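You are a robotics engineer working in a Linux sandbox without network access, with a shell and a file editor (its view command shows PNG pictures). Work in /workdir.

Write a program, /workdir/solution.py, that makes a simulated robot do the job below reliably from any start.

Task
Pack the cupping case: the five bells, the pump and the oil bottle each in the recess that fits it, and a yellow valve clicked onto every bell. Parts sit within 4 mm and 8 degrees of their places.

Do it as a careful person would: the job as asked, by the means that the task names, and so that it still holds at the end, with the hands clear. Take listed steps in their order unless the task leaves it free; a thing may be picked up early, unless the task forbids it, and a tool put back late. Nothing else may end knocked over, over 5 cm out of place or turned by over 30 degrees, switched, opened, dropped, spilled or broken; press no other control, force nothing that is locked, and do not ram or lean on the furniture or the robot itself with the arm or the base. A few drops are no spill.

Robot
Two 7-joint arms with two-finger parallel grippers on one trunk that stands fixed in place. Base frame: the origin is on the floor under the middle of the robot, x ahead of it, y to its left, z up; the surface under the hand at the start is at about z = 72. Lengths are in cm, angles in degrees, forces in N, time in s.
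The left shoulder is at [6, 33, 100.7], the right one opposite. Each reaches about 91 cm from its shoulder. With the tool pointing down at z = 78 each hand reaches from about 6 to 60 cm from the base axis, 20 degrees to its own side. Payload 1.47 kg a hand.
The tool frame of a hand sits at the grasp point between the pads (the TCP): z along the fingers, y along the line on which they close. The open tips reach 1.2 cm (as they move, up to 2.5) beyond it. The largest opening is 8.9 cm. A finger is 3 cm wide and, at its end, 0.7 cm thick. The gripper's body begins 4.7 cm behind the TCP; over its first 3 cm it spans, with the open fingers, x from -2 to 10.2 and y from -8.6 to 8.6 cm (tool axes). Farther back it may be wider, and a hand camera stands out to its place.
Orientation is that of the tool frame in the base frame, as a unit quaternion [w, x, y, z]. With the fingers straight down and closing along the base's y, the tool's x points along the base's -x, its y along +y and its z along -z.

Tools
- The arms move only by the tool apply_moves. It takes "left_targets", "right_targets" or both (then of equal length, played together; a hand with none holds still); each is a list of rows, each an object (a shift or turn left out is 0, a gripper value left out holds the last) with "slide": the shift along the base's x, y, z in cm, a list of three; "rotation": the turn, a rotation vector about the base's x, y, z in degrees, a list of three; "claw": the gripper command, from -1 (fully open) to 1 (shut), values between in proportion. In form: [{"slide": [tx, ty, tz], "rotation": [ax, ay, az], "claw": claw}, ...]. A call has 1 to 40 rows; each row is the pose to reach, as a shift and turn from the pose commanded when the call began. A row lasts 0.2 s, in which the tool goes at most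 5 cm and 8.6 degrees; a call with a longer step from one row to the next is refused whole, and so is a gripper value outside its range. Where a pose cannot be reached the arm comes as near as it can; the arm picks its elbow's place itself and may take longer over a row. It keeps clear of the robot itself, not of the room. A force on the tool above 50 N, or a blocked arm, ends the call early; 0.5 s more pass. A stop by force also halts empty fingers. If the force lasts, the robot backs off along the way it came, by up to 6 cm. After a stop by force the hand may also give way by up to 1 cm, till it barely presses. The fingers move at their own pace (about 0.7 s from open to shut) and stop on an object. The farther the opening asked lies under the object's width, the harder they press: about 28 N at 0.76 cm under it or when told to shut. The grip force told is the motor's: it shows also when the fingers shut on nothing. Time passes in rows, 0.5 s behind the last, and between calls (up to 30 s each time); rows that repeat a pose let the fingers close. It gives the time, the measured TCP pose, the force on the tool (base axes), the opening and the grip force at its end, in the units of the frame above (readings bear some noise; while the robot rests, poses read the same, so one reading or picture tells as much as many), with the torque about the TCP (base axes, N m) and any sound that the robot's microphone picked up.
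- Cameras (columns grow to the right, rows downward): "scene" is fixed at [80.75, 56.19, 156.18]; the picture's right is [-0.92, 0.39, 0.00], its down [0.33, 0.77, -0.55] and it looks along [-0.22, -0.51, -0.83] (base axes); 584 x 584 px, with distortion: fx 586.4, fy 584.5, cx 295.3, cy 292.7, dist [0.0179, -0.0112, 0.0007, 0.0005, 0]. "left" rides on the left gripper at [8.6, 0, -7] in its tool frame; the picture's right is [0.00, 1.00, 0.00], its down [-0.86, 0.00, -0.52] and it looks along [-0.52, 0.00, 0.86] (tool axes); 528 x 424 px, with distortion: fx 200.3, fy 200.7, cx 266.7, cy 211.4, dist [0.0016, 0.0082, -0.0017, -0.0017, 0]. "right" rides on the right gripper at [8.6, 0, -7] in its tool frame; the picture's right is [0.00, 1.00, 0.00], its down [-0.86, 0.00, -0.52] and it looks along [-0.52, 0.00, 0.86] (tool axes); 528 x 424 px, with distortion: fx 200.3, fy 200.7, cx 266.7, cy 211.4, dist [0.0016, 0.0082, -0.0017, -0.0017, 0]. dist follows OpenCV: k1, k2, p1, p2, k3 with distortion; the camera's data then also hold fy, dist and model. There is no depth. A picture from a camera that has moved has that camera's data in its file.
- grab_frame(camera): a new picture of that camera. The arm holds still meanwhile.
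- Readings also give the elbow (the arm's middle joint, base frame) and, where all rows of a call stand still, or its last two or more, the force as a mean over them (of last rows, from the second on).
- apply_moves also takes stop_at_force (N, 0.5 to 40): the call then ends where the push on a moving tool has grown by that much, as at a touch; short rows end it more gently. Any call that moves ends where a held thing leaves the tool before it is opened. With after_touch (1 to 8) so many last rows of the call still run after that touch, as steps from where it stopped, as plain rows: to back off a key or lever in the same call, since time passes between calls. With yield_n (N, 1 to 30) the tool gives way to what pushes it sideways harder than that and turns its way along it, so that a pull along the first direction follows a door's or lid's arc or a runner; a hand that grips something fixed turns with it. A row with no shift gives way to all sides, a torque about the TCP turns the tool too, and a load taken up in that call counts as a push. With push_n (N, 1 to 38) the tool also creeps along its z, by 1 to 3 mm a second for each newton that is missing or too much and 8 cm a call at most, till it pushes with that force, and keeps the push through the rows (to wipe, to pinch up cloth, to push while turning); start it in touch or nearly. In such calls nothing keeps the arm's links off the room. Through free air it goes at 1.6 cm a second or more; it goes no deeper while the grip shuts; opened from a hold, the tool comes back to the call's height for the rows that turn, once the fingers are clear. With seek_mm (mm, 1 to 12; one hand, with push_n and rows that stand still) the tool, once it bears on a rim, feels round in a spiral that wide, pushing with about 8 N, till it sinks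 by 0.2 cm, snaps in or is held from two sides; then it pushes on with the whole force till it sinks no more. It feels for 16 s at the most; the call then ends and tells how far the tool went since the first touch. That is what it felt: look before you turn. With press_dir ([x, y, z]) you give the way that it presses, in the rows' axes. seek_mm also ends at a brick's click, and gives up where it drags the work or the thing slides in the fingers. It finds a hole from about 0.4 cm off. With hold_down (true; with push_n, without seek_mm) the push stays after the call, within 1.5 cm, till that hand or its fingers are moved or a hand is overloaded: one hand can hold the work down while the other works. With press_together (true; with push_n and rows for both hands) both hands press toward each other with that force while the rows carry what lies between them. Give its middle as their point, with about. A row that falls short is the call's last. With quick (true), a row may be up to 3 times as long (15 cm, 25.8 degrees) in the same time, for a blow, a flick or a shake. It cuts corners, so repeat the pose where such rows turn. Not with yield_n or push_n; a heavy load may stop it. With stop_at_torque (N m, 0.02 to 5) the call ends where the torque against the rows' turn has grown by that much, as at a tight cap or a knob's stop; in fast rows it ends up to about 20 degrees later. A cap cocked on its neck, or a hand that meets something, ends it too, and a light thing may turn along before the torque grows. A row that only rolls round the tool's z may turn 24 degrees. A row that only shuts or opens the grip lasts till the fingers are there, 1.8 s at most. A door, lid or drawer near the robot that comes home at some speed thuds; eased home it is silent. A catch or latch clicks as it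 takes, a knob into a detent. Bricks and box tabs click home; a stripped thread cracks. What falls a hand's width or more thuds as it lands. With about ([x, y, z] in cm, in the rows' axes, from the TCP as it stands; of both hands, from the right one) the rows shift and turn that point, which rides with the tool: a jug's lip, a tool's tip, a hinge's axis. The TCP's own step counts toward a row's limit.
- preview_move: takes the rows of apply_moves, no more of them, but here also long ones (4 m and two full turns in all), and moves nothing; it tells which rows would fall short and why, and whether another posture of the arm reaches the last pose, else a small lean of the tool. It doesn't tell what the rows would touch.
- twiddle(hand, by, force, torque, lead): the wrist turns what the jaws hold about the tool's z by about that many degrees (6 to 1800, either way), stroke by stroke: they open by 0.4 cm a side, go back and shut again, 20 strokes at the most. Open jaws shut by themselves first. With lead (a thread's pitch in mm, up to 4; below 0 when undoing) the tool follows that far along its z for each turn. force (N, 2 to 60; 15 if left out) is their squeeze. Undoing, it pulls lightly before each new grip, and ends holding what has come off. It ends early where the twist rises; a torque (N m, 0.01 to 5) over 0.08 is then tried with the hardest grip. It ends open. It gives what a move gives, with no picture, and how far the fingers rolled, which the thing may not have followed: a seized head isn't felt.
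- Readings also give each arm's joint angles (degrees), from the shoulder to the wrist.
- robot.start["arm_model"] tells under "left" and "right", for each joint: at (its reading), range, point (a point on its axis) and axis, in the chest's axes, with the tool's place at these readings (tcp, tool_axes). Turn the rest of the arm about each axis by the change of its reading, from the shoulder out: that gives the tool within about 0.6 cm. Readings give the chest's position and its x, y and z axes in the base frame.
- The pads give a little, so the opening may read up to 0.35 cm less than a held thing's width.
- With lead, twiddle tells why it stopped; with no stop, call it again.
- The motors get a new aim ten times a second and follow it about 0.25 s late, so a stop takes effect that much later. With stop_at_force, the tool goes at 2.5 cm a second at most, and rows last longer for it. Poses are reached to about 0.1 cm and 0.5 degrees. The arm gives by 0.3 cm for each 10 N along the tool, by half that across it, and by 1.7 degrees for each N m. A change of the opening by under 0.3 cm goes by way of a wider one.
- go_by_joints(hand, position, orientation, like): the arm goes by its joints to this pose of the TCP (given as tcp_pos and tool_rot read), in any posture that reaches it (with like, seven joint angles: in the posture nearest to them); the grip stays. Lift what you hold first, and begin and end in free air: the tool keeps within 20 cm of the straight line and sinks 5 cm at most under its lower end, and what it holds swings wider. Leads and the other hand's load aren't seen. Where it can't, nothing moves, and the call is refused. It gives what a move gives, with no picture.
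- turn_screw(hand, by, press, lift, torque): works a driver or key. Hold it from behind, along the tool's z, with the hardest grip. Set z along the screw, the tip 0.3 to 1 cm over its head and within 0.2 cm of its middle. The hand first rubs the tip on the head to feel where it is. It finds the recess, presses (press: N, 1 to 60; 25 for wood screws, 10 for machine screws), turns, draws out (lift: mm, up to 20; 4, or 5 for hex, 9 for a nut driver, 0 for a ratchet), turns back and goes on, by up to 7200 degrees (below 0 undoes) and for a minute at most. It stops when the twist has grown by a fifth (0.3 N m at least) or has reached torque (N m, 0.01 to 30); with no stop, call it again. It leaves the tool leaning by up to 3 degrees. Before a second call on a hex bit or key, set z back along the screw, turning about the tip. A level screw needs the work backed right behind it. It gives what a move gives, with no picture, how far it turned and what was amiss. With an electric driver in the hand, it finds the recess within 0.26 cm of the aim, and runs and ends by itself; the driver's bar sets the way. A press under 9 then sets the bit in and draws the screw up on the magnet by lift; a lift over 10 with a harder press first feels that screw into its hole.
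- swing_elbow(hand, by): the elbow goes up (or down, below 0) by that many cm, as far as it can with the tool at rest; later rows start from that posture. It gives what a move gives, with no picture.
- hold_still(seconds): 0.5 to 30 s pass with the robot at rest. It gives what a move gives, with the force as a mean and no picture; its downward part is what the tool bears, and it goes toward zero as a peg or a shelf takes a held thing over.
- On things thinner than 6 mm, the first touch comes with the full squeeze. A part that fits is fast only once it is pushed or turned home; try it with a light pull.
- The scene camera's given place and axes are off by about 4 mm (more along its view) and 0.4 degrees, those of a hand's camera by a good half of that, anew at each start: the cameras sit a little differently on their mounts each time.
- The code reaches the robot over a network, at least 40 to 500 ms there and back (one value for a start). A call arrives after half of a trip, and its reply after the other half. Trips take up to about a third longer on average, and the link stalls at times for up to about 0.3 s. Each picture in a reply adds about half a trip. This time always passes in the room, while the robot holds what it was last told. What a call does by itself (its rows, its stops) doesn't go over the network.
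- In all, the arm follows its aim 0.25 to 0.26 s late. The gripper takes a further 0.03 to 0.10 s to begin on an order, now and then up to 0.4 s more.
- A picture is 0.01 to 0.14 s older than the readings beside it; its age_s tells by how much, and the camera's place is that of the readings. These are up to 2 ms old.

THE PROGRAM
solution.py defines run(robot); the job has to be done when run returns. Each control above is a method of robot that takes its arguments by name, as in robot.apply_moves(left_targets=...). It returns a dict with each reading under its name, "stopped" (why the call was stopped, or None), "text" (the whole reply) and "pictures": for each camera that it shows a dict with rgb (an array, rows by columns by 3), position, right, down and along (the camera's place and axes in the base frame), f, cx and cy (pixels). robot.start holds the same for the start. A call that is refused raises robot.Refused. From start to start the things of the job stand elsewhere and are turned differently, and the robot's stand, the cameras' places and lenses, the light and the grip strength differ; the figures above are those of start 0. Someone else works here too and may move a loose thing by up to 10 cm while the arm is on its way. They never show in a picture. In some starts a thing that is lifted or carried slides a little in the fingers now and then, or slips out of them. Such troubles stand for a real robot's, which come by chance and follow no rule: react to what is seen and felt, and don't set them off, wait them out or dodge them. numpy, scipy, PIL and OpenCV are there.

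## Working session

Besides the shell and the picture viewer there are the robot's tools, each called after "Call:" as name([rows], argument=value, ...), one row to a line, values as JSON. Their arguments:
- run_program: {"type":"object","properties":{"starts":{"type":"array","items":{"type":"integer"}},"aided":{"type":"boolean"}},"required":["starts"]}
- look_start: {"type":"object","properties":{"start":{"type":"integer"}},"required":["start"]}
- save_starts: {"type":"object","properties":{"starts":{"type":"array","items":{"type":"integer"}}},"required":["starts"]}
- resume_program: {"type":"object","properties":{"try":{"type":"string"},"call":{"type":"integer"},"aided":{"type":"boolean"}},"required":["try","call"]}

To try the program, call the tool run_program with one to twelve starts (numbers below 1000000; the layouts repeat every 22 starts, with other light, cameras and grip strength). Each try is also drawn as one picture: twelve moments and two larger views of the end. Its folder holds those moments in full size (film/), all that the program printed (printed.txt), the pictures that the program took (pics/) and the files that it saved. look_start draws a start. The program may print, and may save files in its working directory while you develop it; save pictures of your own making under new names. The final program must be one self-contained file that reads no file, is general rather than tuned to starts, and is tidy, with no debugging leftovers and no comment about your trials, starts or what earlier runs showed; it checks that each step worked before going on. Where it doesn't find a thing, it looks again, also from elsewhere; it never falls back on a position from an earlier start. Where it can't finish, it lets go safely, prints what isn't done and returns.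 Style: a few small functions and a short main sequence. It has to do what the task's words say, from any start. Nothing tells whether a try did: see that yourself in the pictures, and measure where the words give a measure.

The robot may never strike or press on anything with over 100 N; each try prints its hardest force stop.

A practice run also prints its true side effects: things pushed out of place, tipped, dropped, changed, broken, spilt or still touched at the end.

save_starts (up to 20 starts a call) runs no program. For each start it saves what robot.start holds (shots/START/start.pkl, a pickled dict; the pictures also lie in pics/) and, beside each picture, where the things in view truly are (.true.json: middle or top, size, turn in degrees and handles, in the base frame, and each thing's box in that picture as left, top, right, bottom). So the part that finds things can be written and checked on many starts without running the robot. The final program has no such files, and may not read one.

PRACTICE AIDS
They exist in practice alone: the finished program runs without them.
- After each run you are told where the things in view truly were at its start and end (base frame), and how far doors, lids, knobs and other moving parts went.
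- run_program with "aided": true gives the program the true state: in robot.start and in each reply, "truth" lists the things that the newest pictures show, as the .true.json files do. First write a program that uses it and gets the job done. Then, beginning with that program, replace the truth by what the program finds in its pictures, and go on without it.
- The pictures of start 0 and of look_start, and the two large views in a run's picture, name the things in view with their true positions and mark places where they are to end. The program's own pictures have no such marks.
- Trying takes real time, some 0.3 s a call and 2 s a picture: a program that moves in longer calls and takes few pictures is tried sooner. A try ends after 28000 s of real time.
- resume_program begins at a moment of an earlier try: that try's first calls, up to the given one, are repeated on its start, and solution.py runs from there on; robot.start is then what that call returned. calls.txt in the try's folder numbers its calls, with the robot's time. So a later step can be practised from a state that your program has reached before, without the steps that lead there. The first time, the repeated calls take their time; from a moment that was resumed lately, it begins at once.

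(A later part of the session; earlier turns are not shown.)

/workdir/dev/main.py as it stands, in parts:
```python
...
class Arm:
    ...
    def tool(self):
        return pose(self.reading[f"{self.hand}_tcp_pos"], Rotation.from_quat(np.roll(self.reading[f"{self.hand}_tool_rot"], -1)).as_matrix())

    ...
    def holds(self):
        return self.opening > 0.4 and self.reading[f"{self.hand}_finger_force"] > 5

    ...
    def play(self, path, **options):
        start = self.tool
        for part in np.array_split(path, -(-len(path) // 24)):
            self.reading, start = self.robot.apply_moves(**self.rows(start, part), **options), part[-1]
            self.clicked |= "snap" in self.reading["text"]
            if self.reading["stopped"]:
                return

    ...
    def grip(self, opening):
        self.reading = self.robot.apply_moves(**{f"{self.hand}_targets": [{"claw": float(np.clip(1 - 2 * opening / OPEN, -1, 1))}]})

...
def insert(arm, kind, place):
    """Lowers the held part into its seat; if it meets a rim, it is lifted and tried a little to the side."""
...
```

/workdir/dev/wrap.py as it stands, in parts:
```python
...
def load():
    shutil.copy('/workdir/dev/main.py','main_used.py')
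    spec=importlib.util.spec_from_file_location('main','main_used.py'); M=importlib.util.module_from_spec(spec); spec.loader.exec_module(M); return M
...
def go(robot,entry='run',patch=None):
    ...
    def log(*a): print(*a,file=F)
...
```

```bash
cd /workdir; grep -v 'picture\|  case\|seated\|^    [a-z0-9]' runs/027_start902366/log.txt | cut -c1-200 | sed -n '28,125p'; python - <<'EOF'
import pickle,glob
for f in sorted(glob.glob('/workdir/runs/027_start902366/views/[0-9]*.pkl')):
    P=pickle.load(open(f,'rb')); t=[t.get('centre') for t in P['truth'] if 'yellow t' in t['name']]
    if t: print(f[-7:-4],t,end='; ')
EOF
```

```text
      #40 1677s l ap 6 [0. 0. 3.]  -> [35.36 -1.81 79.17] F [-1.2, -0.5, -0.2] w 5.56 27.1   ['hardest press of base, trunk or arm so far: 58 N']
      #41 1678s l ap 5 [0.   0.   5.63]  -> [35.31 -1.77 84.76] F [-0.5, 0.9, -1.1] w 5.56 27.2   ['hardest press of base, trunk or arm so far: 58 N']
      #42 1684s l ap 22 [ 6.69 10.36 -0.06]  -> [42.05  8.6  84.76] F [-0.5, -0.3, -0.2] w 5.56 27.3 [ -38   17   47  143   80   55 -152]  ['hardest press of base, trunk or arm so far: 58 N']
  in hand 5.8 cm bell [42.03  7.11 85.02] t28 ERR [0.03 0.11 0.02] true t28 y-73.0 moved [-0.01  0.03 -0.04] [-0.01  0.15  0.22] s0.81 | expected 5.8 cm bell [42.05  7.07 85.01] t28 ERR [0.05 0.07 0.0
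      #44 1685s l ap 3 [0.   0.   0.75]  -> [42.02  8.6  85.47] F [-0.5, 0.6, -0.5] w 5.56 27.3   ['hardest press of base, trunk or arm so far: 58 N']
      #45 1687s l ap 5 [-0.   -3.11 -0.89]  -> [42.    5.53 84.64] F [0.2, -0.4, -0.6] w 5.56 27.5   ['hardest press of base, trunk or arm so far: 58 N']
      #46 1692s l ap 21 [ 0.02 -0.04 -8.27] {'stop_at_force': 5} -> [42.09  5.54 76.22] F [-1.7, 0.5, 0.2] w 5.56 27.3 [ -28   38   41  136   85   43 -164]  ['hardest press of base, trunk or arm so fa
      #47 1693s l ap 3 [-0.05 -0.04  0.11] {'stop_at_force': 5} -> [42.1   5.49 76.45] F [-0.6, -0.5, 0.9] w 5.56 28.3   ['hardest press of base, trunk or arm so far: 58 N']
      #48 1695s l ap 7 [ 0.    0.   -0.88] {'stop_at_force': 3} -> [41.97  5.36 75.85] F [0.0, -0.1, 1.1] w 5.56 27.6  STOP stopped in row 6 (left hand): the force on the tool changed by as much ['har
      #49 1696s l ap 1 -0.5  -> [41.97  5.47 75.84] F [0.4, -0.3, -0.2] w 6.68 0.1   ['hardest press of base, trunk or arm so far: 58 N']
      #50 1698s l ap 6 [0. 0. 6.]  -> [41.95  5.37 81.78] F [-0.8, 1.0, -0.7] w 6.68 0.1   ['hardest press of base, trunk or arm so far: 58 N']
      #51 1699s l ap 1 -1.0  -> [41.97  5.38 81.77] F [-0.5, 0.2, -1.1] w 8.89 0.0   ['hardest press of base, trunk or arm so far: 58 N']
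  seen 5.8 cm bell [41.92  7.35 75.18] t1 ERR [-0.08  0.05 -0.02] true t0 y-75.0 s0.81
      #53 1702s l ap 4 [0.   0.   4.83]  -> [41.94  5.37 86.63] F [0.2, -0.4, 0.6] w 8.89 0.0   ['hardest press of base, trunk or arm so far: 58 N']
      #54 1705s l ap 13 [-0.79 18.01  4.65]  -> [41.19 23.55 91.26] F [-0.2, 1.0, -0.2] w 8.89 0.1 [-44 -25  40 149  56  64 -82]  ['hardest press of base, trunk or arm so far: 58 N']
      #55 1708s l ap 12 [-1.15 16.62  8.72]  -> [ 40.1   40.01 100.05] F [-0.6, 0.5, -0.4] w 8.89 0.0 [-63 -45  40 142  34  69 -41]  ['hardest press of base, trunk or arm so far: 58 N']
      #56 1710s l ap 3 [0. 0. 0.]  -> [ 40.12  39.98 100.04] F [0.3, -0.2, 0.2] w 8.89 0.1   ['hardest press of base, trunk or arm so far: 58 N']
      #57 1712s l go 1 0  -> [39.98 40.02 99.93] F [-0.1, -0.9, 0.1] w 8.89 0.0 [ -4 -34  -8 144  -3  59 -10]  ['hardest press of base, trunk or arm so far: 58 N']
PLAN 5.8 cm bell [41.92  7.35 75.18] t1  left w 5.7 [ 42.1   7.2 76.2] ti  15 ro  0 tw   3 re 30 -> [ 71.7  14.7 78.3] ti  15 ro  0 tw   0 re 54 5.8 cm bell into its recess
      #59 1717s l ap 15 [  2.15 -32.74 -17.63]  -> [42.1   7.26 82.4 ] F [0.5, -0.6, 0.4] w 8.89 0.1 [ 18   2  17 147  -5  15   8]  ['hardest press of base, trunk or arm so far: 58 N']
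  seen 5.8 cm bell [41.93  7.26 75.19] t0 ERR [-0.07 -0.04 -0.01] true t0 y-75.0 s0.89
      #62 1719s l ap 1 -0.5315315315315317  -> [42.11  7.31 82.4 ] F [0.1, 0.0, 0.0] w 6.77 0.0   ['hardest press of base, trunk or arm so far: 58 N']
      #63 1720s l ap 5 [-0.   -0.17 -1.  ] {'stop_at_force': 5} -> [42.23  7.11 81.39] F [-0.3, -0.6, -0.8] w 6.77 0.1   ['hardest press of base, trunk or arm so far: 58 N']
      #64 1724s l ap 14 [-0.12  0.03 -5.18] {'stop_at_force': 5} -> [42.02  7.09 76.19] F [-0.1, -0.7, -0.1] w 6.77 0.0 [ 25  14   7 146 -22   5  21]  ['hardest press of base, trunk or arm so far: 58 
      #65 1725s l ap 1 -0.013513513513513375  -> [42.03  7.08 76.23] F [0.1, -0.4, 1.0] w 5.6 27.6   ['hardest press of base, trunk or arm so far: 58 N']
      #66 1727s l ap 6 [0. 0. 3.]  -> [42.06  7.08 79.27] F [0.2, -0.4, -0.7] w 5.6 27.7   ['hardest press of base, trunk or arm so far: 58 N']
      #67 1729s l ap 5 [0.   0.   5.65]  -> [41.91  7.06 84.74] F [0.7, 0.2, 0.5] w 5.6 28.3   ['hardest press of base, trunk or arm so far: 58 N']
      #68 1732s l ap 12 [26.93  8.44  2.74]  -> [68.9  15.64 87.52] F [-0.6, -0.3, 0.0] w 5.6 28.4 [10 30  7 96 -5 39  3]  ['hardest press of base, trunk or arm so far: 58 N']
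  in hand 5.8 cm bell [68.66 15.67 86.6 ] t1 ERR [-0.04 -0.03 -0.  ] true t1 y-58.0 moved [-0.01  0.04 -0.13] [ 0.17 -0.6   0.06] s0.88 | expected 5.8 cm bell [68.72 15.69 86.48] t1 ERR [ 0.02 -0.01 -
      #70 1734s l ap 5 [ 2.85 -0.9  -2.57]  -> [71.85 14.58 85.02] F [-0.6, 0.2, -0.1] w 5.6 27.8   ['hardest press of base, trunk or arm so far: 58 N']
  insert 5.8 cm bell [71.75 14.74 78.23]
      #71 1738s l ap 14 [-0.1   0.16 -5.14] {'stop_at_force': 5} -> [71.69 14.82 79.82] F [0.6, 0.9, -0.2] w 5.6 28.2 [11 42  5 90 -7 32  4]  ['hardest press of base, trunk or arm so far: 58 N']
      #72 1739s l ap 3 [ 0.04 -0.06  0.04] {'stop_at_force': 5} -> [71.76 14.69 79.97] F [0.3, 0.2, 0.4] w 5.6 28.2   ['hardest press of base, trunk or arm so far: 58 N']
      #73 1740s l ap 3 [-0.01  0.04 -0.06] {'stop_at_force': 5} -> [71.77 14.8  79.83] F [-0.3, -0.3, 0.0] w 5.6 28.1   ['hardest press of base, trunk or arm so far: 58 N']
      #74 1742s l ap 4 [-0.02 -0.06 -0.45] {'stop_at_force': 5} -> [71.74 14.73 79.41] F [1.1, -0.8, 0.0] w 5.6 28.2   ['hardest press of base, trunk or arm so far: 58 N']
      #75 1744s l ap 10 [ 0.    0.   -1.56] {'stop_at_force': 3} -> [71.77 14.72 78.32] F [0.6, 0.1, 0.2] w 5.6 28.2 [11 44  5 90 -7 31  5] STOP stopped in row 8 (left hand): the force on the tool cha
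      #76 1745s l ap 1 -0.5090090090090087  -> [71.77 14.72 78.32] F [-0.5, -0.1, -0.2] w 6.68 0.1   ['hardest press of base, trunk or arm so far: 58 N']
      #77 1747s l ap 6 [-0.   -0.01  6.  ]  -> [71.69 14.71 84.42] F [-0.7, 0.6, -0.4] w 6.68 0.0   ['hardest press of base, trunk or arm so far: 58 N']
      #78 1748s l ap 1 -1.0  -> [71.69 14.74 84.44] F [0.6, -0.6, -0.8] w 8.89 0.1   ['hardest press of base, trunk or arm so far: 58 N']
      #80 1750s l ap 3 [0.   0.   0.85]  -> [71.69 14.74 85.24] F [-0.5, 0.4, -0.6] w 8.89 0.1   ['hardest press of base, trunk or arm so far: 58 N']
      #81 1754s l ap 17 [-31.69  25.26  14.76]  -> [39.91 40.05 99.92] F [-0.6, 0.1, 0.7] w 8.89 0.1 [ -7 -34  -6 145  -1  59 -12]  ['hardest press of base, trunk or arm so far: 58 N']
PLAN 5.1 cm bell [71.13 27.1  76.08] t0  left w 5.0 [ 71.6  27.1 77.2] ti  20 ro  0 tw   2 re 49 -> [ 72.5   5.1 78.4] ti  20 ro  0 tw  -7 re 56 5.1 cm bell into its recess
      #83 1759s l ap 15 [ 31.65 -12.97 -16.76]  -> [71.64 26.99 83.21] F [-0.3, 0.2, -0.4] w 8.89 0.1 [  4  33   1 101  -4  26   6]  ['hardest press of base, trunk or arm so far: 58 N']
  seen 5.1 cm bell [71.1 27.1 76.1] t0 ERR [-0.1  0.  -0. ] true t0 y167.0 s0.87
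      #86 1761s l ap 1 -0.3738738738738736  -> [71.6  27.03 83.21] F [-0.5, -0.4, -0.3] w 6.1 0.0   ['hardest press of base, trunk or arm so far: 58 N']
      #87 1763s l ap 4 [-0.07  0.03 -0.71] {'stop_at_force': 5} -> [71.54 27.02 82.56] F [0.0, -0.2, -0.4] w 6.1 0.0   ['hardest press of base, trunk or arm so far: 58 N']
      #88 1766s l ap 14 [-0.01  0.06 -5.38] {'stop_at_force': 5} -> [71.55 27.13 77.08] F [-1.0, -0.4, 1.0] w 6.1 0.1 [  5  40   0 102  -4  18   6]  ['hardest press of base, trunk or arm so far: 58 N'
      #89 1767s l ap 1 0.14414414414414423  -> [71.55 27.11 77.1 ] F [0.3, -0.4, 0.8] w 4.92 27.6   ['hardest press of base, trunk or arm so far: 58 N']
      #90 1769s l ap 6 [0. 0. 3.]  -> [71.64 27.1  80.15] F [-0.7, 0.3, -0.9] w 4.92 27.6   ['hardest press of base, trunk or arm so far: 58 N']
      #91 1771s l ap 4 [0.   0.   4.73]  -> [71.6  27.1  84.73] F [0.8, 0.7, -0.4] w 4.92 27.7   ['hardest press of base, trunk or arm so far: 58 N']
      #92 1773s l ap 9 [ -1.71 -20.48   1.26]  -> [69.93  6.59 86.27] F [-0.3, 1.0, -0.8] w 4.92 28.0 [13 37 11 91 -6 33 -5]  ['hardest press of base, trunk or arm so far: 58 N']
  in hand 5.1 cm bell [69.5   6.79 85.31] t0 ERR [-0.1  -0.01  0.01] true t0 y140.0 moved [-0.01  0.04 -0.05] [ 0.24 -0.6   0.11] s0.78 | expected 5.1 cm bell [69.54  6.81 85.27] t0 ERR [-0.06  0.01 -
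      #94 1775s l ap 4 [ 2.6  -1.43 -1.37]  -> [72.49  5.26 84.73] F [-0.7, 0.6, -0.1] w 4.92 28.2   ['hardest press of base, trunk or arm so far: 58 N']
  insert 5.1 cm bell [72.53  5.16 78.26]
      #95 1779s l ap 13 [ 0.04 -0.1  -4.82] {'stop_at_force': 5} -> [72.53  5.13 79.86] F [0.9, -0.5, -0.1] w 4.92 27.8 [15 48  9 82 -8 30 -4]  ['hardest press of base, trunk or arm so far: 58 N']
      #96 1780s l ap 3 [ 0.    0.03 -0.45] {'stop_at_force': 5} -> [72.61  5.21 79.4 ] F [0.3, 0.8, -0.4] w 4.92 28.1   ['hardest press of base, trunk or arm so far: 58 N']
      #97 1782s l ap 10 [ 0.    0.   -1.51] {'stop_at_force': 3} -> [72.59  5.16 78.32] F [0.9, -0.2, 0.5] w 4.92 27.9 [15 50 10 82 -7 28 -4] STOP stopped in row 9 (left hand): the force on the tool c
      #98 1784s l ap 1 -0.35585585585585555  -> [72.59  5.16 78.31] F [0.1, -0.1, -0.6] w 6.04 0.0   ['hardest press of base, trunk or arm so far: 58 N']
      #99 1786s l ap 6 [0.01 0.02 6.  ]  -> [72.44  5.19 84.25] F [-0.8, 0.0, -0.6] w 6.04 0.1   ['hardest press of base, trunk or arm so far: 58 N']
      #100 1787s l ap 1 -1.0  -> [72.45  5.2  84.25] F [0.4, 0.5, -0.7] w 8.86 0.0   ['hardest press of base, trunk or arm so far: 58 N']
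      #102 1788s l ap 3 [0.   0.   1.13]  -> [72.51  5.19 85.41] F [-0.2, 0.4, -0.8] w 8.86 0.1   ['hardest press of base, trunk or arm so far: 58 N']
      #103 1793s l ap 19 [-32.51  34.81  14.59]  -> [40.08 39.78 99.93] F [0.2, -0.6, -0.5] w 8.86 0.1 [ -9 -34  -3 145   0  59 -12]  ['hardest press of base, trunk or arm so far: 58 N']
PLAN 4.4 cm bell [53.99 26.32 76.07] t0  left w 4.300000000000001 [ 54.1  26.3 77.5] ti  25 ro  0 tw  -2 re 30 -> [ 72.2  -3.6 78.7] ti  25 ro  0 tw   0 re 57 4.4 cm bell into its recess
      #105 1797s l ap 11 [ 14.   -13.49 -16.46]  -> [54.03 26.41 83.6 ] F [0.0, 0.1, 0.1] w 8.86 0.1 [  4   6   5 146   7   4  -9]  ['hardest press of base, trunk or arm so far: 58 N']
  seen 4.4 cm bell [53.97 26.29 76.09] t1 ERR [-0.03 -0.01 -0.01] true t0 y90.0 s0.86
      #108 1799s l ap 1 -0.21621621621621623  -> [54.   26.43 83.61] F [0.7, -0.8, 0.3] w 5.37 0.1   ['hardest press of base, trunk or arm so far: 58 N']
      #109 1801s l ap 5 [ 0.05 -0.2  -0.98] {'stop_at_force': 5} -> [54.01 26.25 82.62] F [-0.3, 0.4, -0.2] w 5.37 0.1   ['hardest press of base, trunk or arm so far: 58 N']
      #110 1805s l ap 14 [ 0.04  0.02 -5.14] {'stop_at_force': 5} -> [54.14 26.27 77.39] F [0.9, 0.1, -0.8] w 5.37 0.0 [  8  18   0 146   0  -9  -2]  ['hardest press of base, trunk or arm so far: 58 N
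      #111 1806s l ap 1 0.3018018018018017  -> [54.13 26.27 77.42] F [0.0, 1.0, 0.9] w 4.31 27.8   ['hardest press of base, trunk or arm so far: 58 N']
      #112 1808s l ap 6 [0. 0. 3.]  -> [54.14 26.3  80.46] F [-0.8, 0.1, -0.2] w 4.31 27.3   ['hardest press of base, trunk or arm so far: 58 N']
      #113 1809s l ap 4 [0.   0.   4.76]  -> [54.05 26.25 85.28] F [0.2, 0.1, 0.7] w 4.31 28.0   ['hardest press of base, trunk or arm so far: 58 N']
      #114 1813s l ap 13 [ 15.56 -28.39   0.06]  -> [69.68 -2.21 85.23] F [-0.2, -0.1, -0.4] w 4.31 28.0 [23 42  8 85 -8 28  4]  ['hardest press of base, trunk or arm so far: 58 N']
  in hand 4.4 cm bell [69.48 -2.12 83.95] t1 ERR [-0.02 -0.02  0.05] true t1 y68.0 moved [-0.02  0.02 -0.06] [-0.24 -0.21 -0.09] s0.83 | expected 4.4 cm bell [69.52 -2.12 83.9 ] t1 ERR [ 0.02 -0.02 -0
      #116 1814s l ap 3 [0.   0.   0.59]  -> [69.57 -2.12 85.81] F [-0.5, 0.8, 1.0] w 4.31 28.1   ['hardest press of base, trunk or arm so far: 58 N']
      #117 1816s l ap 4 [ 2.75 -1.58 -0.6 ]  -> [72.46 -3.65 85.21] F [-0.2, 0.6, 0.5] w 4.31 28.1   ['hardest press of base, trunk or arm so far: 58 N']
  insert 4.4 cm bell [72.32 -3.7  78.59]
      #118 1819s l ap 14 [-0.14 -0.05 -4.97] {'stop_at_force': 5} -> [72.33 -3.73 80.3 ] F [-0.6, 0.7, -0.7] w 4.31 28.1 [25 53  6 75 -9 27  5]  ['hardest press of base, trunk or arm so far: 58 N']
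      #119 1821s l ap 4 [-0.01  0.03 -0.56] {'stop_at_force': 5} -> [72.33 -3.73 79.73] F [0.2, -0.6, 0.0] w 4.31 28.4   ['hardest press of base, trunk or arm so far: 58 N']
      #120 1824s l ap 10 [ 0.    0.   -1.52] {'stop_at_force': 3} -> [72.32 -3.73 78.63] F [-0.5, 0.8, 0.7] w 4.31 27.9 [25 55  6 74 -9 26  4] STOP stopped in row 10 (left hand): the force on the tool
      #121 1825s l ap 1 -0.21846846846846835  -> [72.32 -3.73 78.62] F [-0.5, 0.3, -0.4] w 5.34 0.1   ['hardest press of base, trunk or arm so far: 58 N']
      #122 1827s l ap 6 [-0.01 -0.01  6.  ]  -> [72.13 -3.69 84.53] F [-0.1, 1.0, -0.7] w 5.34 0.0   ['hardest press of base, trunk or arm so far: 58 N']
      #123 1828s l ap 1 -1.0  -> [72.21 -3.73 84.56] F [-1.1, -0.4, 0.1] w 8.87 0.0   ['hardest press of base, trunk or arm so far: 58 N']
      #125 1830s l ap 3 [0.   0.   0.89]  -> [72.22 -3.72 85.48] F [0.3, 0.1, 0.8] w 8.87 0.1   ['hardest press of base, trunk or arm so far: 58 N']
      #126 1835s l ap 21 [-32.22  43.72  14.52]  -> [ 39.97  39.91 100.  ] F [0.4, 0.0, 0.6] w 8.87 0.1 [ -4 -34  -8 144  -3  60 -10]  ['hardest press of base, trunk or arm so far: 58 N']
PLAN oil bottle [65.87 -1.6  76.75] t90  left w 2.1 [ 66.1  -0.4 78.7] ti -24 ro  0 tw 109 re 58 -> [ 42.0   5.9 76.4] ti  65 ro  0 tw -53 re 31 STAGE
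      #128 1842s l ap 19 [ 26.11 -40.35 -15.32]  -> [66.19 -0.38 84.61] F [-0.7, 0.6, -0.5] w 8.87 0.0 [16 47  9 72 21 58 91]  ['hardest press of base, trunk or arm so far: 58 N']
  seen oil bottle [65.96 -1.7  76.76] t89 ERR [ 0.06 -0.2  -0.04] true t90 y-34.0 s0.70
      #131 1845s l ap 1 0.2792792792792793  -> [66.26 -0.36 84.63] F [0.0, 0.3, 0.1] w 3.23 0.1   ['hardest press of base, trunk or arm so far: 58 N']
      #132 1847s l ap 9 [-0.09 -0.2  -3.05] {'stop_at_force': 5} -> [66.   -0.59 81.65] F [0.4, -0.4, -0.3] w 3.23 0.2 [17 50  9 73 21 55 90]  ['hardest press of base, trunk or arm so far: 58 N']
      #133 1849s l ap 3 [ 0.12  0.02 -0.05] {'stop_at_force': 5} -> [66.19 -0.49 81.6 ] F [0.4, -0.3, -0.2] w 3.23 0.1   ['hardest press of base, trunk or arm so far: 58 N']
      #134 1851s l ap 9 [-0.03 -0.07 -2.9 ] {'stop_at_force': 5} -> [66.21 -0.59 78.75] F [0.6, -0.7, -0.4] w 3.23 0.0 [17 52  9 73 22 52 89]  ['hardest press of base, trunk or arm so far: 58 N']
      #135 1852s l ap 1 0.7972972972972973  -> [66.23 -0.6  78.78] F [0.4, -0.7, 0.9] w 2.07 27.6   ['hardest press of base, trunk or arm so far: 58 N']
      #136 1854s l ap 6 [0. 0. 3.]  -> [66.17 -0.58 81.65] F [-0.3, 0.3, -2.0] w 2.07 27.8   ['hardest press of base, trunk or arm so far: 58 N']
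      #137 1856s l ap 3 [0.   0.   2.41]  -> [66.1  -0.62 84.08] F [-0.7, 0.3, -0.3] w 2.07 28.5   ['hardest press of base, trunk or arm so far: 58 N']
      #138 1860s l ap 17 [-12.4    4.95   0.88]  -> [53.79  4.22 84.9 ] F [0.0, -0.4, -1.5] w 2.07 27.5 [-22  29  45 119  44  36 -26]  ['hardest press of base, trunk or arm so far: 58 N']
      #139 1864s l ap 16 [-11.7    4.6    0.15]  -> [42.05  8.98 85.18] F [-0.3, 0.5, -0.8] w 2.07 27.8 [ -69   44   80  147   53   27 -134]  ['hardest press of base, trunk or arm so far: 58 N']
  in hand oil bottle [42.03  7.08 83.99] t1 ERR [ 0.03 -0.02 -0.21] true t1 y90.0 moved [-0.08  0.01 -0.08] [ 0.14 -0.52  0.24] s0.67 | expected oil bottle [42.04  6.98 84.02] t1 ERR [ 0.04 -0.12 -0.1
      #141 1865s l ap 3 [0.   0.   0.75]  -> [42.16  8.89 85.89] F [0.6, 1.7, 1.1] w 2.07 27.7   ['hardest press of base, trunk or arm so far: 58 N']
002 [[62.5, 53.4, 74.8]]; 003 [[62.5, 53.4, 74.8]]; 008 [[62.5, 53.4, 74.8]]; 011 [[62.5, 53.4, 74.8]]; 012 [[62.5, 53.4, 74.8]]; 013 [[62.5, 53.4, 74.8]]; 020 [[62.5, 53.4, 74.8]]; 023 [[62.5, 53.4, 74.8]]; 035 [[62.5, 53.4, 74.8]]; 038 [[62.5, 53.4, 74.8]]; 041 [[62.5, 53.4, 74.8]]; 042 [[62.5, 53.4, 74.8]]; 043 [[62.5, 53.4, 74.8]]; 044 [[62.5, 53.4, 74.8]]; 045 [[62.5, 53.4, 74.8]]; 050 [[62.5, 53.4, 74.8]]; 053 [[62.5, 53.4, 74.8]]; 054 [[62.5, 53.4, 74.8]]; 055 [[62.5, 53.4, 74.8]]; 
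```

```bash
cd /workdir; head -3 runs/027_start902366/log.txt | cut -c1-220; echo; grep -c 'hardest press' runs/026_start902366/log.txt; grep -l 'hardest press' runs/*/log.txt; grep -h -o 'hardest press[^]]*' runs/027_start902366/log.txt | sort | uniq -c; grep 'PLAN\|PRINT' runs/027_start902366/log.txt | cut -c1-170 | head -20
```

```text
      #1 1570s l ap 3 [0. 0. 0.]  -> [ 40.37  39.96 103.59] F [0.3, -0.6, 0.3] w 8.89 0.1   ['hardest press of base, trunk or arm so far: 58 N']
      #2 1571s l go 1 0  -> [ 40.05  40.03 100.01] F [0.4, -0.3, 0.6] w 8.89 0.0 [ -4 -34  -8 144  -3  59 -10]  ['hardest press of base, trunk or arm so far: 58 N']
      #3 1575s l ap 15 [  5.95 -30.03  -3.01]  -> [46.01 10.   97.04] F [0.4, 0.5, -0.1] w 8.89 0.0 [-19 -32  55 153  -9  10  49]  ['hardest press of base, trunk or arm so far: 58 N']

0
runs/027_start902366/log.txt
    230 hardest press of base, trunk or arm so far: 58 N'
PLAN 5.8 cm bell [35.17 -1.62 74.59] t135  left w 5.7 [ 35.3  -1.8 76.2] ti -40 ro  0 tw  -3 re 54 -> [ 42.0   5.6 75.9] ti  67 ro  0 tw -52 re 32 STAGE
PLAN 5.8 cm bell [41.92  7.35 75.18] t1  left w 5.7 [ 42.1   7.2 76.2] ti  15 ro  0 tw   3 re 30 -> [ 71.7  14.7 78.3] ti  15 ro  0 tw   0 re 54 5.8 cm bell into its rece
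PLAN 5.1 cm bell [71.13 27.1  76.08] t0  left w 5.0 [ 71.6  27.1 77.2] ti  20 ro  0 tw   2 re 49 -> [ 72.5   5.1 78.4] ti  20 ro  0 tw  -7 re 56 5.1 cm bell into its rece
PLAN 4.4 cm bell [53.99 26.32 76.07] t0  left w 4.300000000000001 [ 54.1  26.3 77.5] ti  25 ro  0 tw  -2 re 30 -> [ 72.2  -3.6 78.7] ti  25 ro  0 tw   0 re 57 4.4 cm bell
PLAN oil bottle [65.87 -1.6  76.75] t90  left w 2.1 [ 66.1  -0.4 78.7] ti -24 ro  0 tw 109 re 58 -> [ 42.0   5.9 76.4] ti  65 ro  0 tw -53 re 31 STAGE
PLAN oil bottle [42.    4.05 75.2 ] t0  left w 2.7 [ 42.0   4.0 77.0] ti  19 ro  0 tw  38 re 32 -> [ 65.6  -4.2 79.1] ti  19 ro  0 tw  31 re 55 oil bottle into its recess
PLAN valve [ 65.77 -17.4   74.15] t0  left w 1.9 [ 65.5 -17.2 76.2] ti  35 ro  0 tw   6 re 56 -> [ 71.3  14.9 82.8] ti  34 ro  0 tw   0 re 46 valve onto the 5.8 cm bell
PLAN valve [40.42 24.03 73.25] t0  right w 1.9 [ 40.4  23.9 75.3] ti  30 ro  0 tw  -1 re 46 -> [ 72.1   5.3 82.8] ti  30 ro  0 tw   0 re 56 valve onto the 5.1 cm bell
PLAN valve [41.01 -6.22 73.25] t0  right w 1.9 [ 41.2  -6.1 75.2] ti  15 ro  0 tw  -4 re 30 -> [ 72.3  -3.6 82.6] ti  15 ro  0 tw   6 re 58 valve onto the 4.4 cm bell
PLAN valve [35.93 12.1  73.25] t0  right w 1.9 [ 35.9  12.1 75.2] ti  20 ro  0 tw   1 re 38 -> [ 65.2   8.8 82.6] ti  19 ro  0 tw  -5 re 56 valve onto the 3.0 cm bell
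PRINT The case is packed.
```

```bash
cd /workdir; cat > dev/chaos.py <<'EOF'
import numpy as np
def make(robot,chance=0.33,most=3):
    R=np.random.default_rng(int(abs(np.dot(robot.start['left_tcp_pos']+robot.start['right_tcp_pos'],[1,7,31,101,997,13]))*100)+int(robot.start['pictures']['scene']['f']*1000))
    def patch(M,log,S):
        S['fuse']=None; S['drops']=0; play=M.Arm.play; pick=M.pick_up; letgo=M.let_go
        def pick_up(move,kind):
            held=pick(move,kind)
            if S['drops']<most and R.random()<chance*(0.6 if kind is M.VALVE else 1): S['fuse']=int(R.integers(3,36)); S['what']=kind.name
            return held
        def let_go(arm): S['fuse']=None; letgo(arm)
        def chaotic(self,path,**options):
            if S['fuse'] is not None and self.holds():
                if S['fuse']<len(path):
                    k,w=S['fuse'],self.opening; S['fuse']=None; S['drops']+=1
                    if k: play(self,path[:k],**options)
                    log('PRINT CHAOS drop',S['what'],self.tool[:3,3]); print('  (practice drop: %s)'%S['what'])
                    self.grip(w+1.5); self.grip(max(0,w-1.2)); self.reading['stopped']='dropped'
                    return
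                S['fuse']-=len(path)
            play(self,path,**options)
        M.Arm.play,M.pick_up,M.let_go=chaotic,pick_up,let_go
    return patch
EOF
cat > solution.py <<'EOF'
import sys; sys.path.insert(0,'/workdir/dev')
import wrap,chaos
def run(robot): wrap.go(robot,patch=chaos.make(robot))
EOF
cp solution.py dev/chaos_solution.py; python -c "
import pickle,glob
s=pickle.load(open(glob.glob('/workdir/shots/*/start.pkl')[0],'rb')); print(type(s['left_tcp_pos']),s['pictures']['scene']['f'])"
```

```text
<class 'list'> 689.1
```

Call:
run_program(starts=[1100,1101,1102,1103,1104,1105,1106,1107], aided=true)

```text
start 1100: the program ran to its end; ended at 1229 s after 555 calls; force stops 0; side effects: none; picture: runs/028_start1100/film.png
truly, at the start (base frame, cm): largest cupping bell middle [70.7, -14.7, 76.1], turned -76.0 degrees; large cupping bell middle [49.6, 36.8, 75.7], turned -81.0 degrees; medium cupping bell middle [79.2, 36.9, 76.1], turned 83.0 degrees; small cupping bell middle [62.6, -10.4, 76.1], turned 40.0 degrees; smallest cupping bell middle [90.4, 16.5, 75.2], turned -107.0 degrees; cupping pump middle [52.0, 25.4, 74.1], turned 168.0 degrees; mugwort oil bottle middle [45.0, 4.9, 75.2], turned 153.0 degrees; cupping valve middle [71.3, 34.2, 74.1], turned 96.0 degrees; cupping valve middle [59.4, 5.4, 74.1], turned -87.0 degrees; cupping valve middle [55.9, -11.7, 74.1], turned 25.0 degrees; cupping valve middle [72.9, -6.3, 74.1], turned 168.0 degrees; cupping valve middle [47.8, -3.4, 73.2], turned 82.0 degrees; green t-shirt middle [63.9, -31.0, 74.6]; cupping work board middle [68.5, 11.0, 72.4], turned -90.0 degrees; cupping case middle [72.5, 11.0, 74.2], turned -90.0 degrees; yellow t-shirt middle [64.6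, 55.4, 75.0]
truly, at the end (base frame, cm): largest cupping bell middle [76.8, 20.0, 77.3], turned -39.0 degrees; large cupping bell middle [77.4, 10.6, 77.3], turned -62.0 degrees; medium cupping bell middle [77.4, 1.6, 77.3], turned 52.0 degrees; small cupping bell middle [69.5, 21.0, 77.3], turned 59.0 degrees; smallest cupping bell middle [70.3, 14.1, 77.3], turned 166.0 degrees; cupping pump middle [65.4, 10.6, 75.3], turned -90.0 degrees; mugwort oil bottle middle [70.7, 1.1, 77.3], turned 89.0 degrees; cupping valve middle [69.5, 21.0, 80.6], turned 86.0 degrees; cupping valve middle [77.4, 1.6, 80.7], turned -116.0 degrees; cupping valve middle [76.8, 20.0, 80.7], turned 53.0 degrees; cupping valve middle [70.3, 14.1, 80.6], turned 106.0 degrees; cupping valve middle [77.4, 10.6, 80.7], turned 107.0 degrees; green t-shirt middle [63.9, -31.0, 74.6]; yellow t-shirt middle [64.6, 55.4, 75.0]
truly, parts that move: flat batteries drawer slides from 0 (shut) to 90 (open) mm: 0 at the start, 0 to 0 on the way, 0 at the end; spare pegs drawer slides from 0 (shut) to 90 (open) mm: 0 at the start, 0 to 0 on the way, 0 at the end; rubber bands drawer slides from 0 (shut) to 90 (open) mm: 0 at the start, 0 to 0 on the way, 0 at the end; odds and ends drawer slides from 0 (shut) to 90 (open) mm: 0 at the start, 0 to 0 on the way, 0 at the end
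  (practice drop: 3.0 cm bell)
Looking again: dropped.
  (practice drop: 5.8 cm bell)
Looking again: dropped.
  (practice drop: 5.8 cm bell)
Looking again: the 5.8 cm bell slipped out of the fingers.
The case is packed.
pictures 118 calls 555 robot 1229 s real 1582 s

start 1101: the program ran to its end; ended at 2068 s after 871 calls; force stops 0; side effects: none; picture: runs/028_start1101/film.png
truly, at the start (base frame, cm): largest cupping bell middle [64.2, -15.5, 76.1], turned -9.0 degrees; large cupping bell middle [83.2, 34.0, 75.6], turned -89.0 degrees; medium cupping bell middle [73.9, 46.6, 74.2], turned 22.0 degrees; small cupping bell middle [53.5, -12.1, 76.1], turned -13.0 degrees; smallest cupping bell middle [42.1, -5.1, 73.4], turned -88.0 degrees; cupping pump middle [41.7, 27.2, 73.7], turned 18.0 degrees; mugwort oil bottle middle [41.8, 2.2, 73.3], turned -44.0 degrees; cupping valve middle [41.7, 14.6, 73.2], turned -17.0 degrees; cupping valve middle [50.2, 6.3, 74.1], turned 85.0 degrees; cupping valve middle [47.2, -13.6, 74.1], turned -64.0 degrees; cupping valve middle [44.5, 19.8, 72.9], turned -87.0 degrees; cupping valve middle [61.6, -6.7, 74.1], turned 117.0 degrees; green t-shirt middle [58.9, -31.0, 74.6]; cupping work board middle [63.5, 11.0, 72.4], turned -90.0 degrees; cupping case middle [67.5, 11.0, 74.2], turned -90.0 degrees
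truly, at the end (base frame, cm): largest cupping bell middle [71.7, 19.9, 77.3], turned 163.0 degrees; large cupping bell middle [72.3, 10.5, 77.3], turned -102.0 degrees; medium cupping bell middle [72.4, 1.5, 77.3], turned -27.0 degrees; small cupping bell middle [64.6, 20.9, 77.3], turned 19.0 degrees; smallest cupping bell middle [65.3, 13.9, 77.3], turned 120.0 degrees; cupping pump middle [60.4, 10.5, 75.3], turned -90.0 degrees; mugwort oil bottle middle [65.7, 0.9, 77.3], turned 90.0 degrees; cupping valve middle [64.6, 20.9, 80.6], turned 33.0 degrees; cupping valve middle [72.3, 10.5, 80.7], turned 101.0 degrees; cupping valve middle [49.7, -8.0, 73.8], turned 63.0 degrees; cupping valve middle [65.3, 13.9, 80.6], turned -118.0 degrees; cupping valve middle [72.4, 1.5, 80.7], turned 175.0 degrees; green t-shirt middle [58.9, -31.0, 74.6]; yellow t-shirt middle [59.8, 55.5, 74.8]
truly, parts that move: flat batteries drawer slides from 0 (shut) to 90 (open) mm: 0 at the start, 0 to 0 on the way, 0 at the end; spare pegs drawer slides from 0 (shut) to 90 (open) mm: 0 at the start, 0 to 0 on the way, 0 at the end; rubber bands drawer slides from 0 (shut) to 90 (open) mm: 0 at the start, 0 to 0 on the way, 0 at the end; odds and ends drawer slides from 0 (shut) to 90 (open) mm: 0 at the start, 0 to 0 on the way, 0 at the end
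  (practice drop: 5.8 cm bell)
Looking again: dropped.
  (practice drop: 5.8 cm bell)
Looking again: dropped.
  (practice drop: 5.1 cm bell)
Looking again: the 5.1 cm bell slipped out of the fingers.
Not done: valve onto the 5.8 cm bell
pictures 229 calls 871 robot 2068 s real 3003 s

start 1102: the program ran to its end; ended at 1335 s after 639 calls; force stops 0; side effects: none; picture: runs/028_start1102/film.png
truly, at the start (base frame, cm): largest cupping bell middle [50.6, -20.8, 76.1], turned 25.0 degrees; large cupping bell middle [90.1, 10.3, 75.2], turned -135.0 degrees; medium cupping bell middle [73.5, 33.4, 76.1], turned -1.0 degrees; small cupping bell middle [36.6, -10.2, 75.2], turned 179.0 degrees; smallest cupping bell middle [49.0, -10.4, 76.1], turned -138.0 degrees; cupping pump middle [44.7, 29.4, 73.9], turned 39.0 degrees; mugwort oil bottle middle [41.4, 5.6, 73.0], turned -92.0 degrees; cupping valve middle [86.0, 1.6, 73.2], turned -135.0 degrees; cupping valve middle [46.7, 15.5, 74.1], turned -4.0 degrees; cupping valve middle [57.0, 26.4, 74.1], turned 12.0 degrees; cupping valve middle [69.9, -13.3, 74.1], turned -54.0 degrees; cupping valve middle [78.9, -13.6, 74.1], turned 92.0 degrees; cupping work board middle [63.5, 6.0, 72.4], turned -90.0 degrees; cupping case middle [67.5, 6.0, 74.2], turned -90.0 degrees
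truly, at the end (base frame, cm): largest cupping bell middle [71.8, 14.9, 77.3], turned 59.0 degrees; large cupping bell middle [72.5, 5.6, 77.3], turned 152.0 degrees; medium cupping bell middle [72.2, -3.4, 77.3], turned 146.0 degrees; small cupping bell middle [64.7, 16.0, 77.3], turned -147.0 degrees; smallest cupping bell middle [65.3, 9.1, 77.3], turned -136.0 degrees; cupping pump middle [60.4, 5.4, 75.3], turned -90.0 degrees; mugwort oil bottle middle [65.7, -3.9, 77.3], turned 90.0 degrees; cupping valve middle [71.8, 14.9, 80.7], turned -103.0 degrees; cupping valve middle [72.5, 5.6, 80.7], turned -3.0 degrees; cupping valve middle [65.3, 9.1, 80.6], turned 10.0 degrees; cupping valve middle [64.7, 16.0, 80.6], turned -34.0 degrees; cupping valve middle [72.2, -3.4, 80.6], turned -63.0 degrees; green t-shirt middle [58.9, -36.0, 74.6]; yellow t-shirt middle [59.6, 50.4, 75.0]
truly, parts that move: spare pegs drawer slides from 0 (shut) to 90 (open) mm: 0 at the start, 0 to 0 on the way, 0 at the end; flat batteries drawer slides from 0 (shut) to 90 (open) mm: 0 at the start, 0 to 0 on the way, 0 at the end; rubber bands drawer slides from 0 (shut) to 90 (open) mm: 0 at the start, 0 to 0 on the way, 0 at the end
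  (practice drop: valve)
Looking again: dropped.
  (practice drop: 5.1 cm bell)
Looking again: the 5.1 cm bell slipped out of the fingers.
  (practice drop: 4.4 cm bell)
Looking again: dropped.
Looking again: no loose 4.4 cm bell is in sight.
The case is packed.
pictures 132 calls 639 robot 1335 s real 1818 s

start 1103: the program ran to its end; ended at 1815 s after 806 calls; force stops 0; side effects: none; picture: runs/028_start1103/film.png
truly, at the start (base frame, cm): largest cupping bell middle [67.3, -19.2, 76.1], turned 53.0 degrees; large cupping bell middle [68.9, 24.0, 76.1], turned -90.0 degrees; medium cupping bell middle [83.2, 18.1, 75.2], turned -43.0 degrees; small cupping bell middle [34.3, 1.0, 75.2], turned -126.0 degrees; smallest cupping bell middle [58.6, -18.2, 76.1], turned 57.0 degrees; cupping pump middle [42.6, 25.5, 73.8], turned 14.0 degrees; mugwort oil bottle middle [62.0, 28.1, 76.1], turned 29.0 degrees; cupping valve middle [42.8, -5.3, 73.2], turned 67.0 degrees; cupping valve middle [49.3, -21.1, 74.1], turned 58.0 degrees; cupping valve middle [40.4, 15.6, 73.2], turned 85.0 degrees; cupping valve middle [72.0, -31.3, 72.9], turned 31.0 degrees; cupping valve middle [83.6, -13.9, 72.9], turned -27.0 degrees; yellow t-shirt middle [59.6, 45.4, 75.0]; green t-shirt middle [58.9, -41.0, 74.6]; cupping case middle [67.5, 1.0, 74.2], turned -90.0 degrees; cupping work board middle [63.5, 1.0, 72.4], turned -90.0 degrees
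truly, at the end (base frame, cm): largest cupping bell middle [71.9, 10.1, 77.3], turned 53.0 degrees; large cupping bell middle [72.4, 0.5, 77.3], turned -120.0 degrees; medium cupping bell middle [72.3, -8.3, 77.3], turned -62.0 degrees; small cupping bell middle [64.6, 11.1, 77.3], turned -99.0 degrees; smallest cupping bell middle [65.4, 4.1, 77.3], turned 74.0 degrees; cupping pump middle [60.4, 0.7, 75.4], turned -90.0 degrees; mugwort oil bottle middle [65.7, -8.9, 77.3], turned -90.0 degrees; cupping valve middle [71.9, 10.1, 80.7], turned 97.0 degrees; cupping valve middle [64.6, 11.1, 80.6], turned 98.0 degrees; cupping valve middle [72.4, 0.5, 80.7], turned 64.0 degrees; cupping valve middle [65.3, 4.1, 80.7], turned 177.0 degrees; cupping valve middle [72.3, -8.3, 80.7], turned 147.0 degrees; green t-shirt middle [58.9, -41.0, 74.6]; yellow t-shirt middle [59.6, 45.4, 75.0]
truly, parts that move: flat batteries drawer slides from 0 (shut) to 90 (open) mm: 0 at the start, 0 to 0 on the way, 0 at the end; spare pegs drawer slides from 0 (shut) to 90 (open) mm: 0 at the start, 0 to 0 on the way, 0 at the end; rubber bands drawer slides from 0 (shut) to 90 (open) mm: 0 at the start, 0 to 0 on the way, 0 at the end; odds and ends drawer slides from 0 (shut) to 90 (open) mm: 0 at the start, 0 to 0 on the way, 0 at the end
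  (practice drop: 4.4 cm bell)
Looking again: dropped.
  (practice drop: 4.4 cm bell)
Looking again: the 4.4 cm bell does not go in.
Looking again: the pump's handle stands proud.
  (practice drop: valve)
Looking again: dropped.
Looking again: the valve does not lie in the hand as it should.
The case is packed.
pictures 157 calls 806 robot 1814 s real 2275 s

start 1104: the program ran to its end; ended at 2007 s after 820 calls; force stops 0; side effects: none; picture: runs/028_start1104/film.png
truly, at the start (base frame, cm): largest cupping bell middle [82.0, -24.0, 75.8], turned -146.0 degrees; large cupping bell middle [58.5, 23.8, 76.1], turned -176.0 degrees; medium cupping bell middle [69.0, 18.1, 76.1], turned 104.0 degrees; small cupping bell middle [37.6, -3.6, 75.2], turned 14.0 degrees; smallest cupping bell middle [51.0, -18.1, 76.1], turned -136.0 degrees; cupping pump middle [79.6, 22.0, 74.1], turned 76.0 degrees; mugwort oil bottle middle [50.5, 12.3, 76.1], turned -7.0 degrees; cupping valve middle [58.5, -24.3, 74.1], turned 80.0 degrees; cupping valve middle [55.0, -36.0, 72.9], turned 37.0 degrees; cupping valve middle [68.6, -28.7, 74.1], turned -83.0 degrees; cupping valve middle [54.3, 4.3, 74.1], turned -179.0 degrees; cupping valve middle [41.6, 6.1, 73.2], turned 56.0 degrees; cupping work board middle [63.5, -4.0, 72.4], turned -90.0 degrees; cupping case middle [67.5, -4.0, 74.2], turned -90.0 degrees; yellow t-shirt middle [59.6, 40.4, 75.0]; green t-shirt middle [58.9, -46.0, 74.6]
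truly, at the end (base frame, cm): largest cupping bell middle [71.8, 5.1, 77.3], turned -115.0 degrees; large cupping bell middle [72.4, -4.4, 77.3], turned 175.0 degrees; medium cupping bell middle [72.4, -13.3, 77.3], turned 88.0 degrees; small cupping bell middle [64.5, 5.9, 77.3], turned 31.0 degrees; smallest cupping bell middle [65.4, -1.0, 77.3], turned -114.0 degrees; cupping pump middle [60.4, -4.4, 75.3], turned -90.0 degrees; mugwort oil bottle middle [65.7, -13.9, 77.3], turned -90.0 degrees; cupping valve middle [64.5, 5.9, 80.6], turned 12.0 degrees; cupping valve middle [65.4, -1.0, 80.6], turned -27.0 degrees; cupping valve middle [72.4, -13.3, 80.6], turned -69.0 degrees; cupping valve middle [63.1, -1.8, 76.4], turned -156.0 degrees; cupping valve middle [71.8, 5.1, 80.7], turned 66.0 degrees; yellow t-shirt middle [59.6, 40.4, 75.0]; green t-shirt middle [58.9, -46.0, 74.6]
truly, parts that move: flat batteries drawer slides from 0 (shut) to 90 (open) mm: 0 at the start, 0 to 0 on the way, 0 at the end; spare pegs drawer slides from 0 (shut) to 90 (open) mm: 0 at the start, 0 to 0 on the way, 0 at the end; rubber bands drawer slides from 0 (shut) to 90 (open) mm: 0 at the start, 0 to 0 on the way, 0 at the end; odds and ends drawer slides from 0 (shut) to 90 (open) mm: 0 at the start, 0 to 0 on the way, 0 at the end
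Looking again: the 5.1 cm bell slipped out of the fingers.
  (practice drop: 3.7 cm bell)
Looking again: the 3.7 cm bell slipped out of the fingers.
  (practice drop: valve)
Looking again: dropped.
  (practice drop: valve)
Looking again: dropped.
Not done: valve onto the 5.1 cm bell
pictures 227 calls 820 robot 2007 s real 2744 s

start 1105: the program ran to its end; ended at 1893 s after 786 calls; force stops 0; side effects: none; picture: runs/028_start1105/film.png
truly, at the start (base frame, cm): largest cupping bell middle [72.9, -14.1, 76.1], turned -55.0 degrees; large cupping bell middle [74.6, 36.7, 75.8], turned 158.0 degrees; medium cupping bell middle [85.8, 34.6, 75.2], turned 97.0 degrees; small cupping bell middle [65.7, -22.2, 76.1], turned 109.0 degrees; smallest cupping bell middle [47.3, 6.1, 76.1], turned -21.0 degrees; cupping pump middle [45.3, 20.3, 74.0], turned 32.0 degrees; mugwort oil bottle middle [59.6, 30.8, 76.1], turned -43.0 degrees; cupping valve middle [40.9, -7.7, 73.2], turned 133.0 degrees; cupping valve middle [83.0, 2.3, 73.2], turned -133.0 degrees; cupping valve middle [68.3, 30.4, 74.1], turned 136.0 degrees; cupping valve middle [55.6, -11.9, 74.1], turned 12.0 degrees; cupping valve middle [63.4, -14.2, 74.1], turned -25.0 degrees; cupping work board middle [63.5, 6.0, 72.4], turned -90.0 degrees; green t-shirt middle [58.9, -36.0, 74.6]; cupping case middle [67.5, 6.0, 74.2], turned -90.0 degrees; yellow t-shirt middle [59.6, 50.4, 75.0]
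truly, at the end (base frame, cm): largest cupping bell middle [71.9, 15.0, 77.3], turned -29.0 degrees; large cupping bell middle [72.4, 5.4, 77.3], turned 49.0 degrees; medium cupping bell middle [72.4, -3.5, 77.3], turned 75.0 degrees; small cupping bell middle [64.6, 16.0, 77.3], turned -60.0 degrees; smallest cupping bell middle [65.4, 9.0, 77.3], turned -39.0 degrees; cupping pump middle [60.3, 5.5, 75.3], turned -89.0 degrees; mugwort oil bottle middle [65.7, -4.0, 77.3], turned -90.0 degrees; cupping valve middle [72.4, 5.4, 80.7], turned 161.0 degrees; cupping valve middle [71.9, 15.0, 80.7], turned -67.0 degrees; cupping valve middle [64.6, 15.9, 80.6], turned 128.0 degrees; cupping valve middle [72.4, -3.5, 80.7], turned 12.0 degrees; cupping valve middle [69.2, -9.3, 74.4], turned -6.0 degrees; green t-shirt middle [58.9, -36.0, 74.4]; yellow t-shirt middle [59.6, 50.4, 75.0]
truly, parts that move: flat batteries drawer slides from 0 (shut) to 90 (open) mm: 0 at the start, 0 to 0 on the way, 0 at the end; spare pegs drawer slides from 0 (shut) to 90 (open) mm: 0 at the start, 0 to 0 on the way, 0 at the end
  (practice drop: 3.7 cm bell)
Looking again: dropped.
  (practice drop: valve)
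Looking again: dropped.
Not done: valve onto the 3.0 cm bell
pictures 227 calls 786 robot 1893 s real 2702 s

start 1106: the program ran to its end; ended at 2099 s after 780 calls; force stops 0; side effects: none; picture: runs/028_start1106/film.png
truly, at the start (base frame, cm): largest cupping bell middle [48.7, -29.7, 76.1], turned 119.0 degrees; large cupping bell middle [52.1, 22.7, 76.1], turned 159.0 degrees; medium cupping bell middle [72.0, 17.6, 76.1], turned 167.0 degrees; small cupping bell middle [48.4, -9.5, 76.1], turned 179.0 degrees; smallest cupping bell middle [85.6, -26.5, 73.4], turned -91.0 degrees; cupping pump middle [43.8, 10.4, 73.9], turned 15.0 degrees; mugwort oil bottle middle [54.5, 15.8, 76.1], turned -77.0 degrees; cupping valve middle [63.7, -25.7, 74.1], turned -134.0 degrees; cupping valve middle [55.1, -25.0, 74.1], turned 96.0 degrees; cupping valve middle [64.9, -31.7, 74.1], turned -66.0 degrees; cupping valve middle [61.1, -35.6, 73.0], turned 167.0 degrees; cupping valve middle [40.3, -3.1, 73.2], turned 11.0 degrees; green t-shirt middle [58.9, -46.0, 74.6]
truly, at the end (base frame, cm): largest cupping bell middle [71.7, 4.9, 77.3], turned 156.0 degrees; large cupping bell middle [72.4, -4.3, 77.3], turned 127.0 degrees; medium cupping bell middle [72.4, -13.4, 77.3], turned 150.0 degrees; small cupping bell middle [64.5, 6.1, 77.3], turned 170.0 degrees; smallest cupping bell middle [65.5, -1.0, 77.3], turned -60.0 degrees; cupping pump middle [60.4, -4.5, 75.3], turned -90.0 degrees; mugwort oil bottle middle [65.8, -14.0, 77.3], turned -89.0 degrees; cupping valve middle [64.5, 6.1, 80.6], turned -48.0 degrees; cupping valve middle [72.4, -4.4, 80.7], turned 108.0 degrees; cupping valve middle [65.4, -1.0, 80.6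], turned 53.0 degrees; cupping valve middle [61.1, -35.6, 73.0], turned 167.0 degrees; cupping valve middle [72.4, -13.4, 80.7], turned -19.0 degrees; yellow t-shirt middle [59.6, 40.4, 75.0]; green t-shirt middle [58.9, -46.0, 74.6]
  (practice drop: 5.8 cm bell)
Looking again: dropped.
  (practice drop: 5.8 cm bell)
Looking again: dropped.
  (practice drop: 4.4 cm bell)
Looking again: the 4.4 cm bell slipped out of the fingers.
Looking again: the 5.8 cm bell is not where it was.
Not done: pump into its recess; valve onto the 5.8 cm bell
pictures 222 calls 780 robot 2098 s real 2840 s

start 1107: the program ran to its end; ended at 1288 s after 569 calls; force stops 0; side effects: none; picture: runs/028_start1107/film.png
truly, at the start (base frame, cm): largest cupping bell middle [43.2, -14.0, 75.6], turned 4.0 degrees; large cupping bell middle [49.7, 30.5, 76.1], turned 175.0 degrees; medium cupping bell middle [56.8, 31.0, 76.1], turned 163.0 degrees; small cupping bell middle [50.5, -5.6, 76.1], turned -97.0 degrees; smallest cupping bell middle [70.8, -13.9, 76.1], turned 9.0 degrees; cupping pump middle [38.4, 4.3, 73.2], turned -12.0 degrees; mugwort oil bottle middle [79.3, 34.3, 76.1], turned 5.0 degrees; cupping valve middle [70.1, 26.9, 74.1], turned 21.0 degrees; cupping valve middle [70.8, -18.7, 74.1], turned -29.0 degrees; cupping valve middle [42.0, -3.0, 73.2], turned 155.0 degrees; cupping valve middle [47.2, 22.9, 74.1], turned 72.0 degrees; cupping valve middle [53.9, 1.5, 74.1], turned -32.0 degrees; green t-shirt middle [58.9, -36.0, 74.6]; cupping work board middle [63.5, 6.0, 72.4], turned -90.0 degrees; cupping case middle [67.5, 6.0, 74.2], turned -90.0 degrees
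truly, at the end (base frame, cm): largest cupping bell middle [71.8, 15.0, 77.3], turned 10.0 degrees; large cupping bell middle [72.3, 5.4, 77.3], turned 115.0 degrees; medium cupping bell middle [72.4, -3.6, 77.3], turned 130.0 degrees; small cupping bell middle [64.5, 15.9, 77.3], turned -74.0 degrees; smallest cupping bell middle [65.3, 8.9, 77.3], turned 4.0 degrees; cupping pump middle [60.4, 5.5, 75.3], turned -90.0 degrees; mugwort oil bottle middle [65.8, -4.0, 77.3], turned -91.0 degrees; cupping valve middle [72.4, -3.6, 80.7], turned -13.0 degrees; cupping valve middle [71.8, 15.0, 80.7], turned 1.0 degrees; cupping valve middle [65.3, 8.9, 80.6], turned -175.0 degrees; cupping valve middle [64.5, 15.9, 80.6], turned 38.0 degrees; cupping valve middle [72.3, 5.4, 80.7], turned -63.0 degrees; green t-shirt middle [58.9, -36.0, 74.6]; yellow t-shirt middle [59.6, 50.4, 75.0]
  (practice drop: 5.8 cm bell)
Looking again: the 5.8 cm bell slipped out of the fingers.
  (practice drop: pump)
Looking again: dropped.
  (practice drop: pump)
Looking again: dropped.
Looking again: no loose valve is in sight.
Looking again: no loose valve is in sight.
Looking again: no loose valve is in sight.
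The case is packed.
pictures 137 calls 569 robot 1288 s real 1651 s
```

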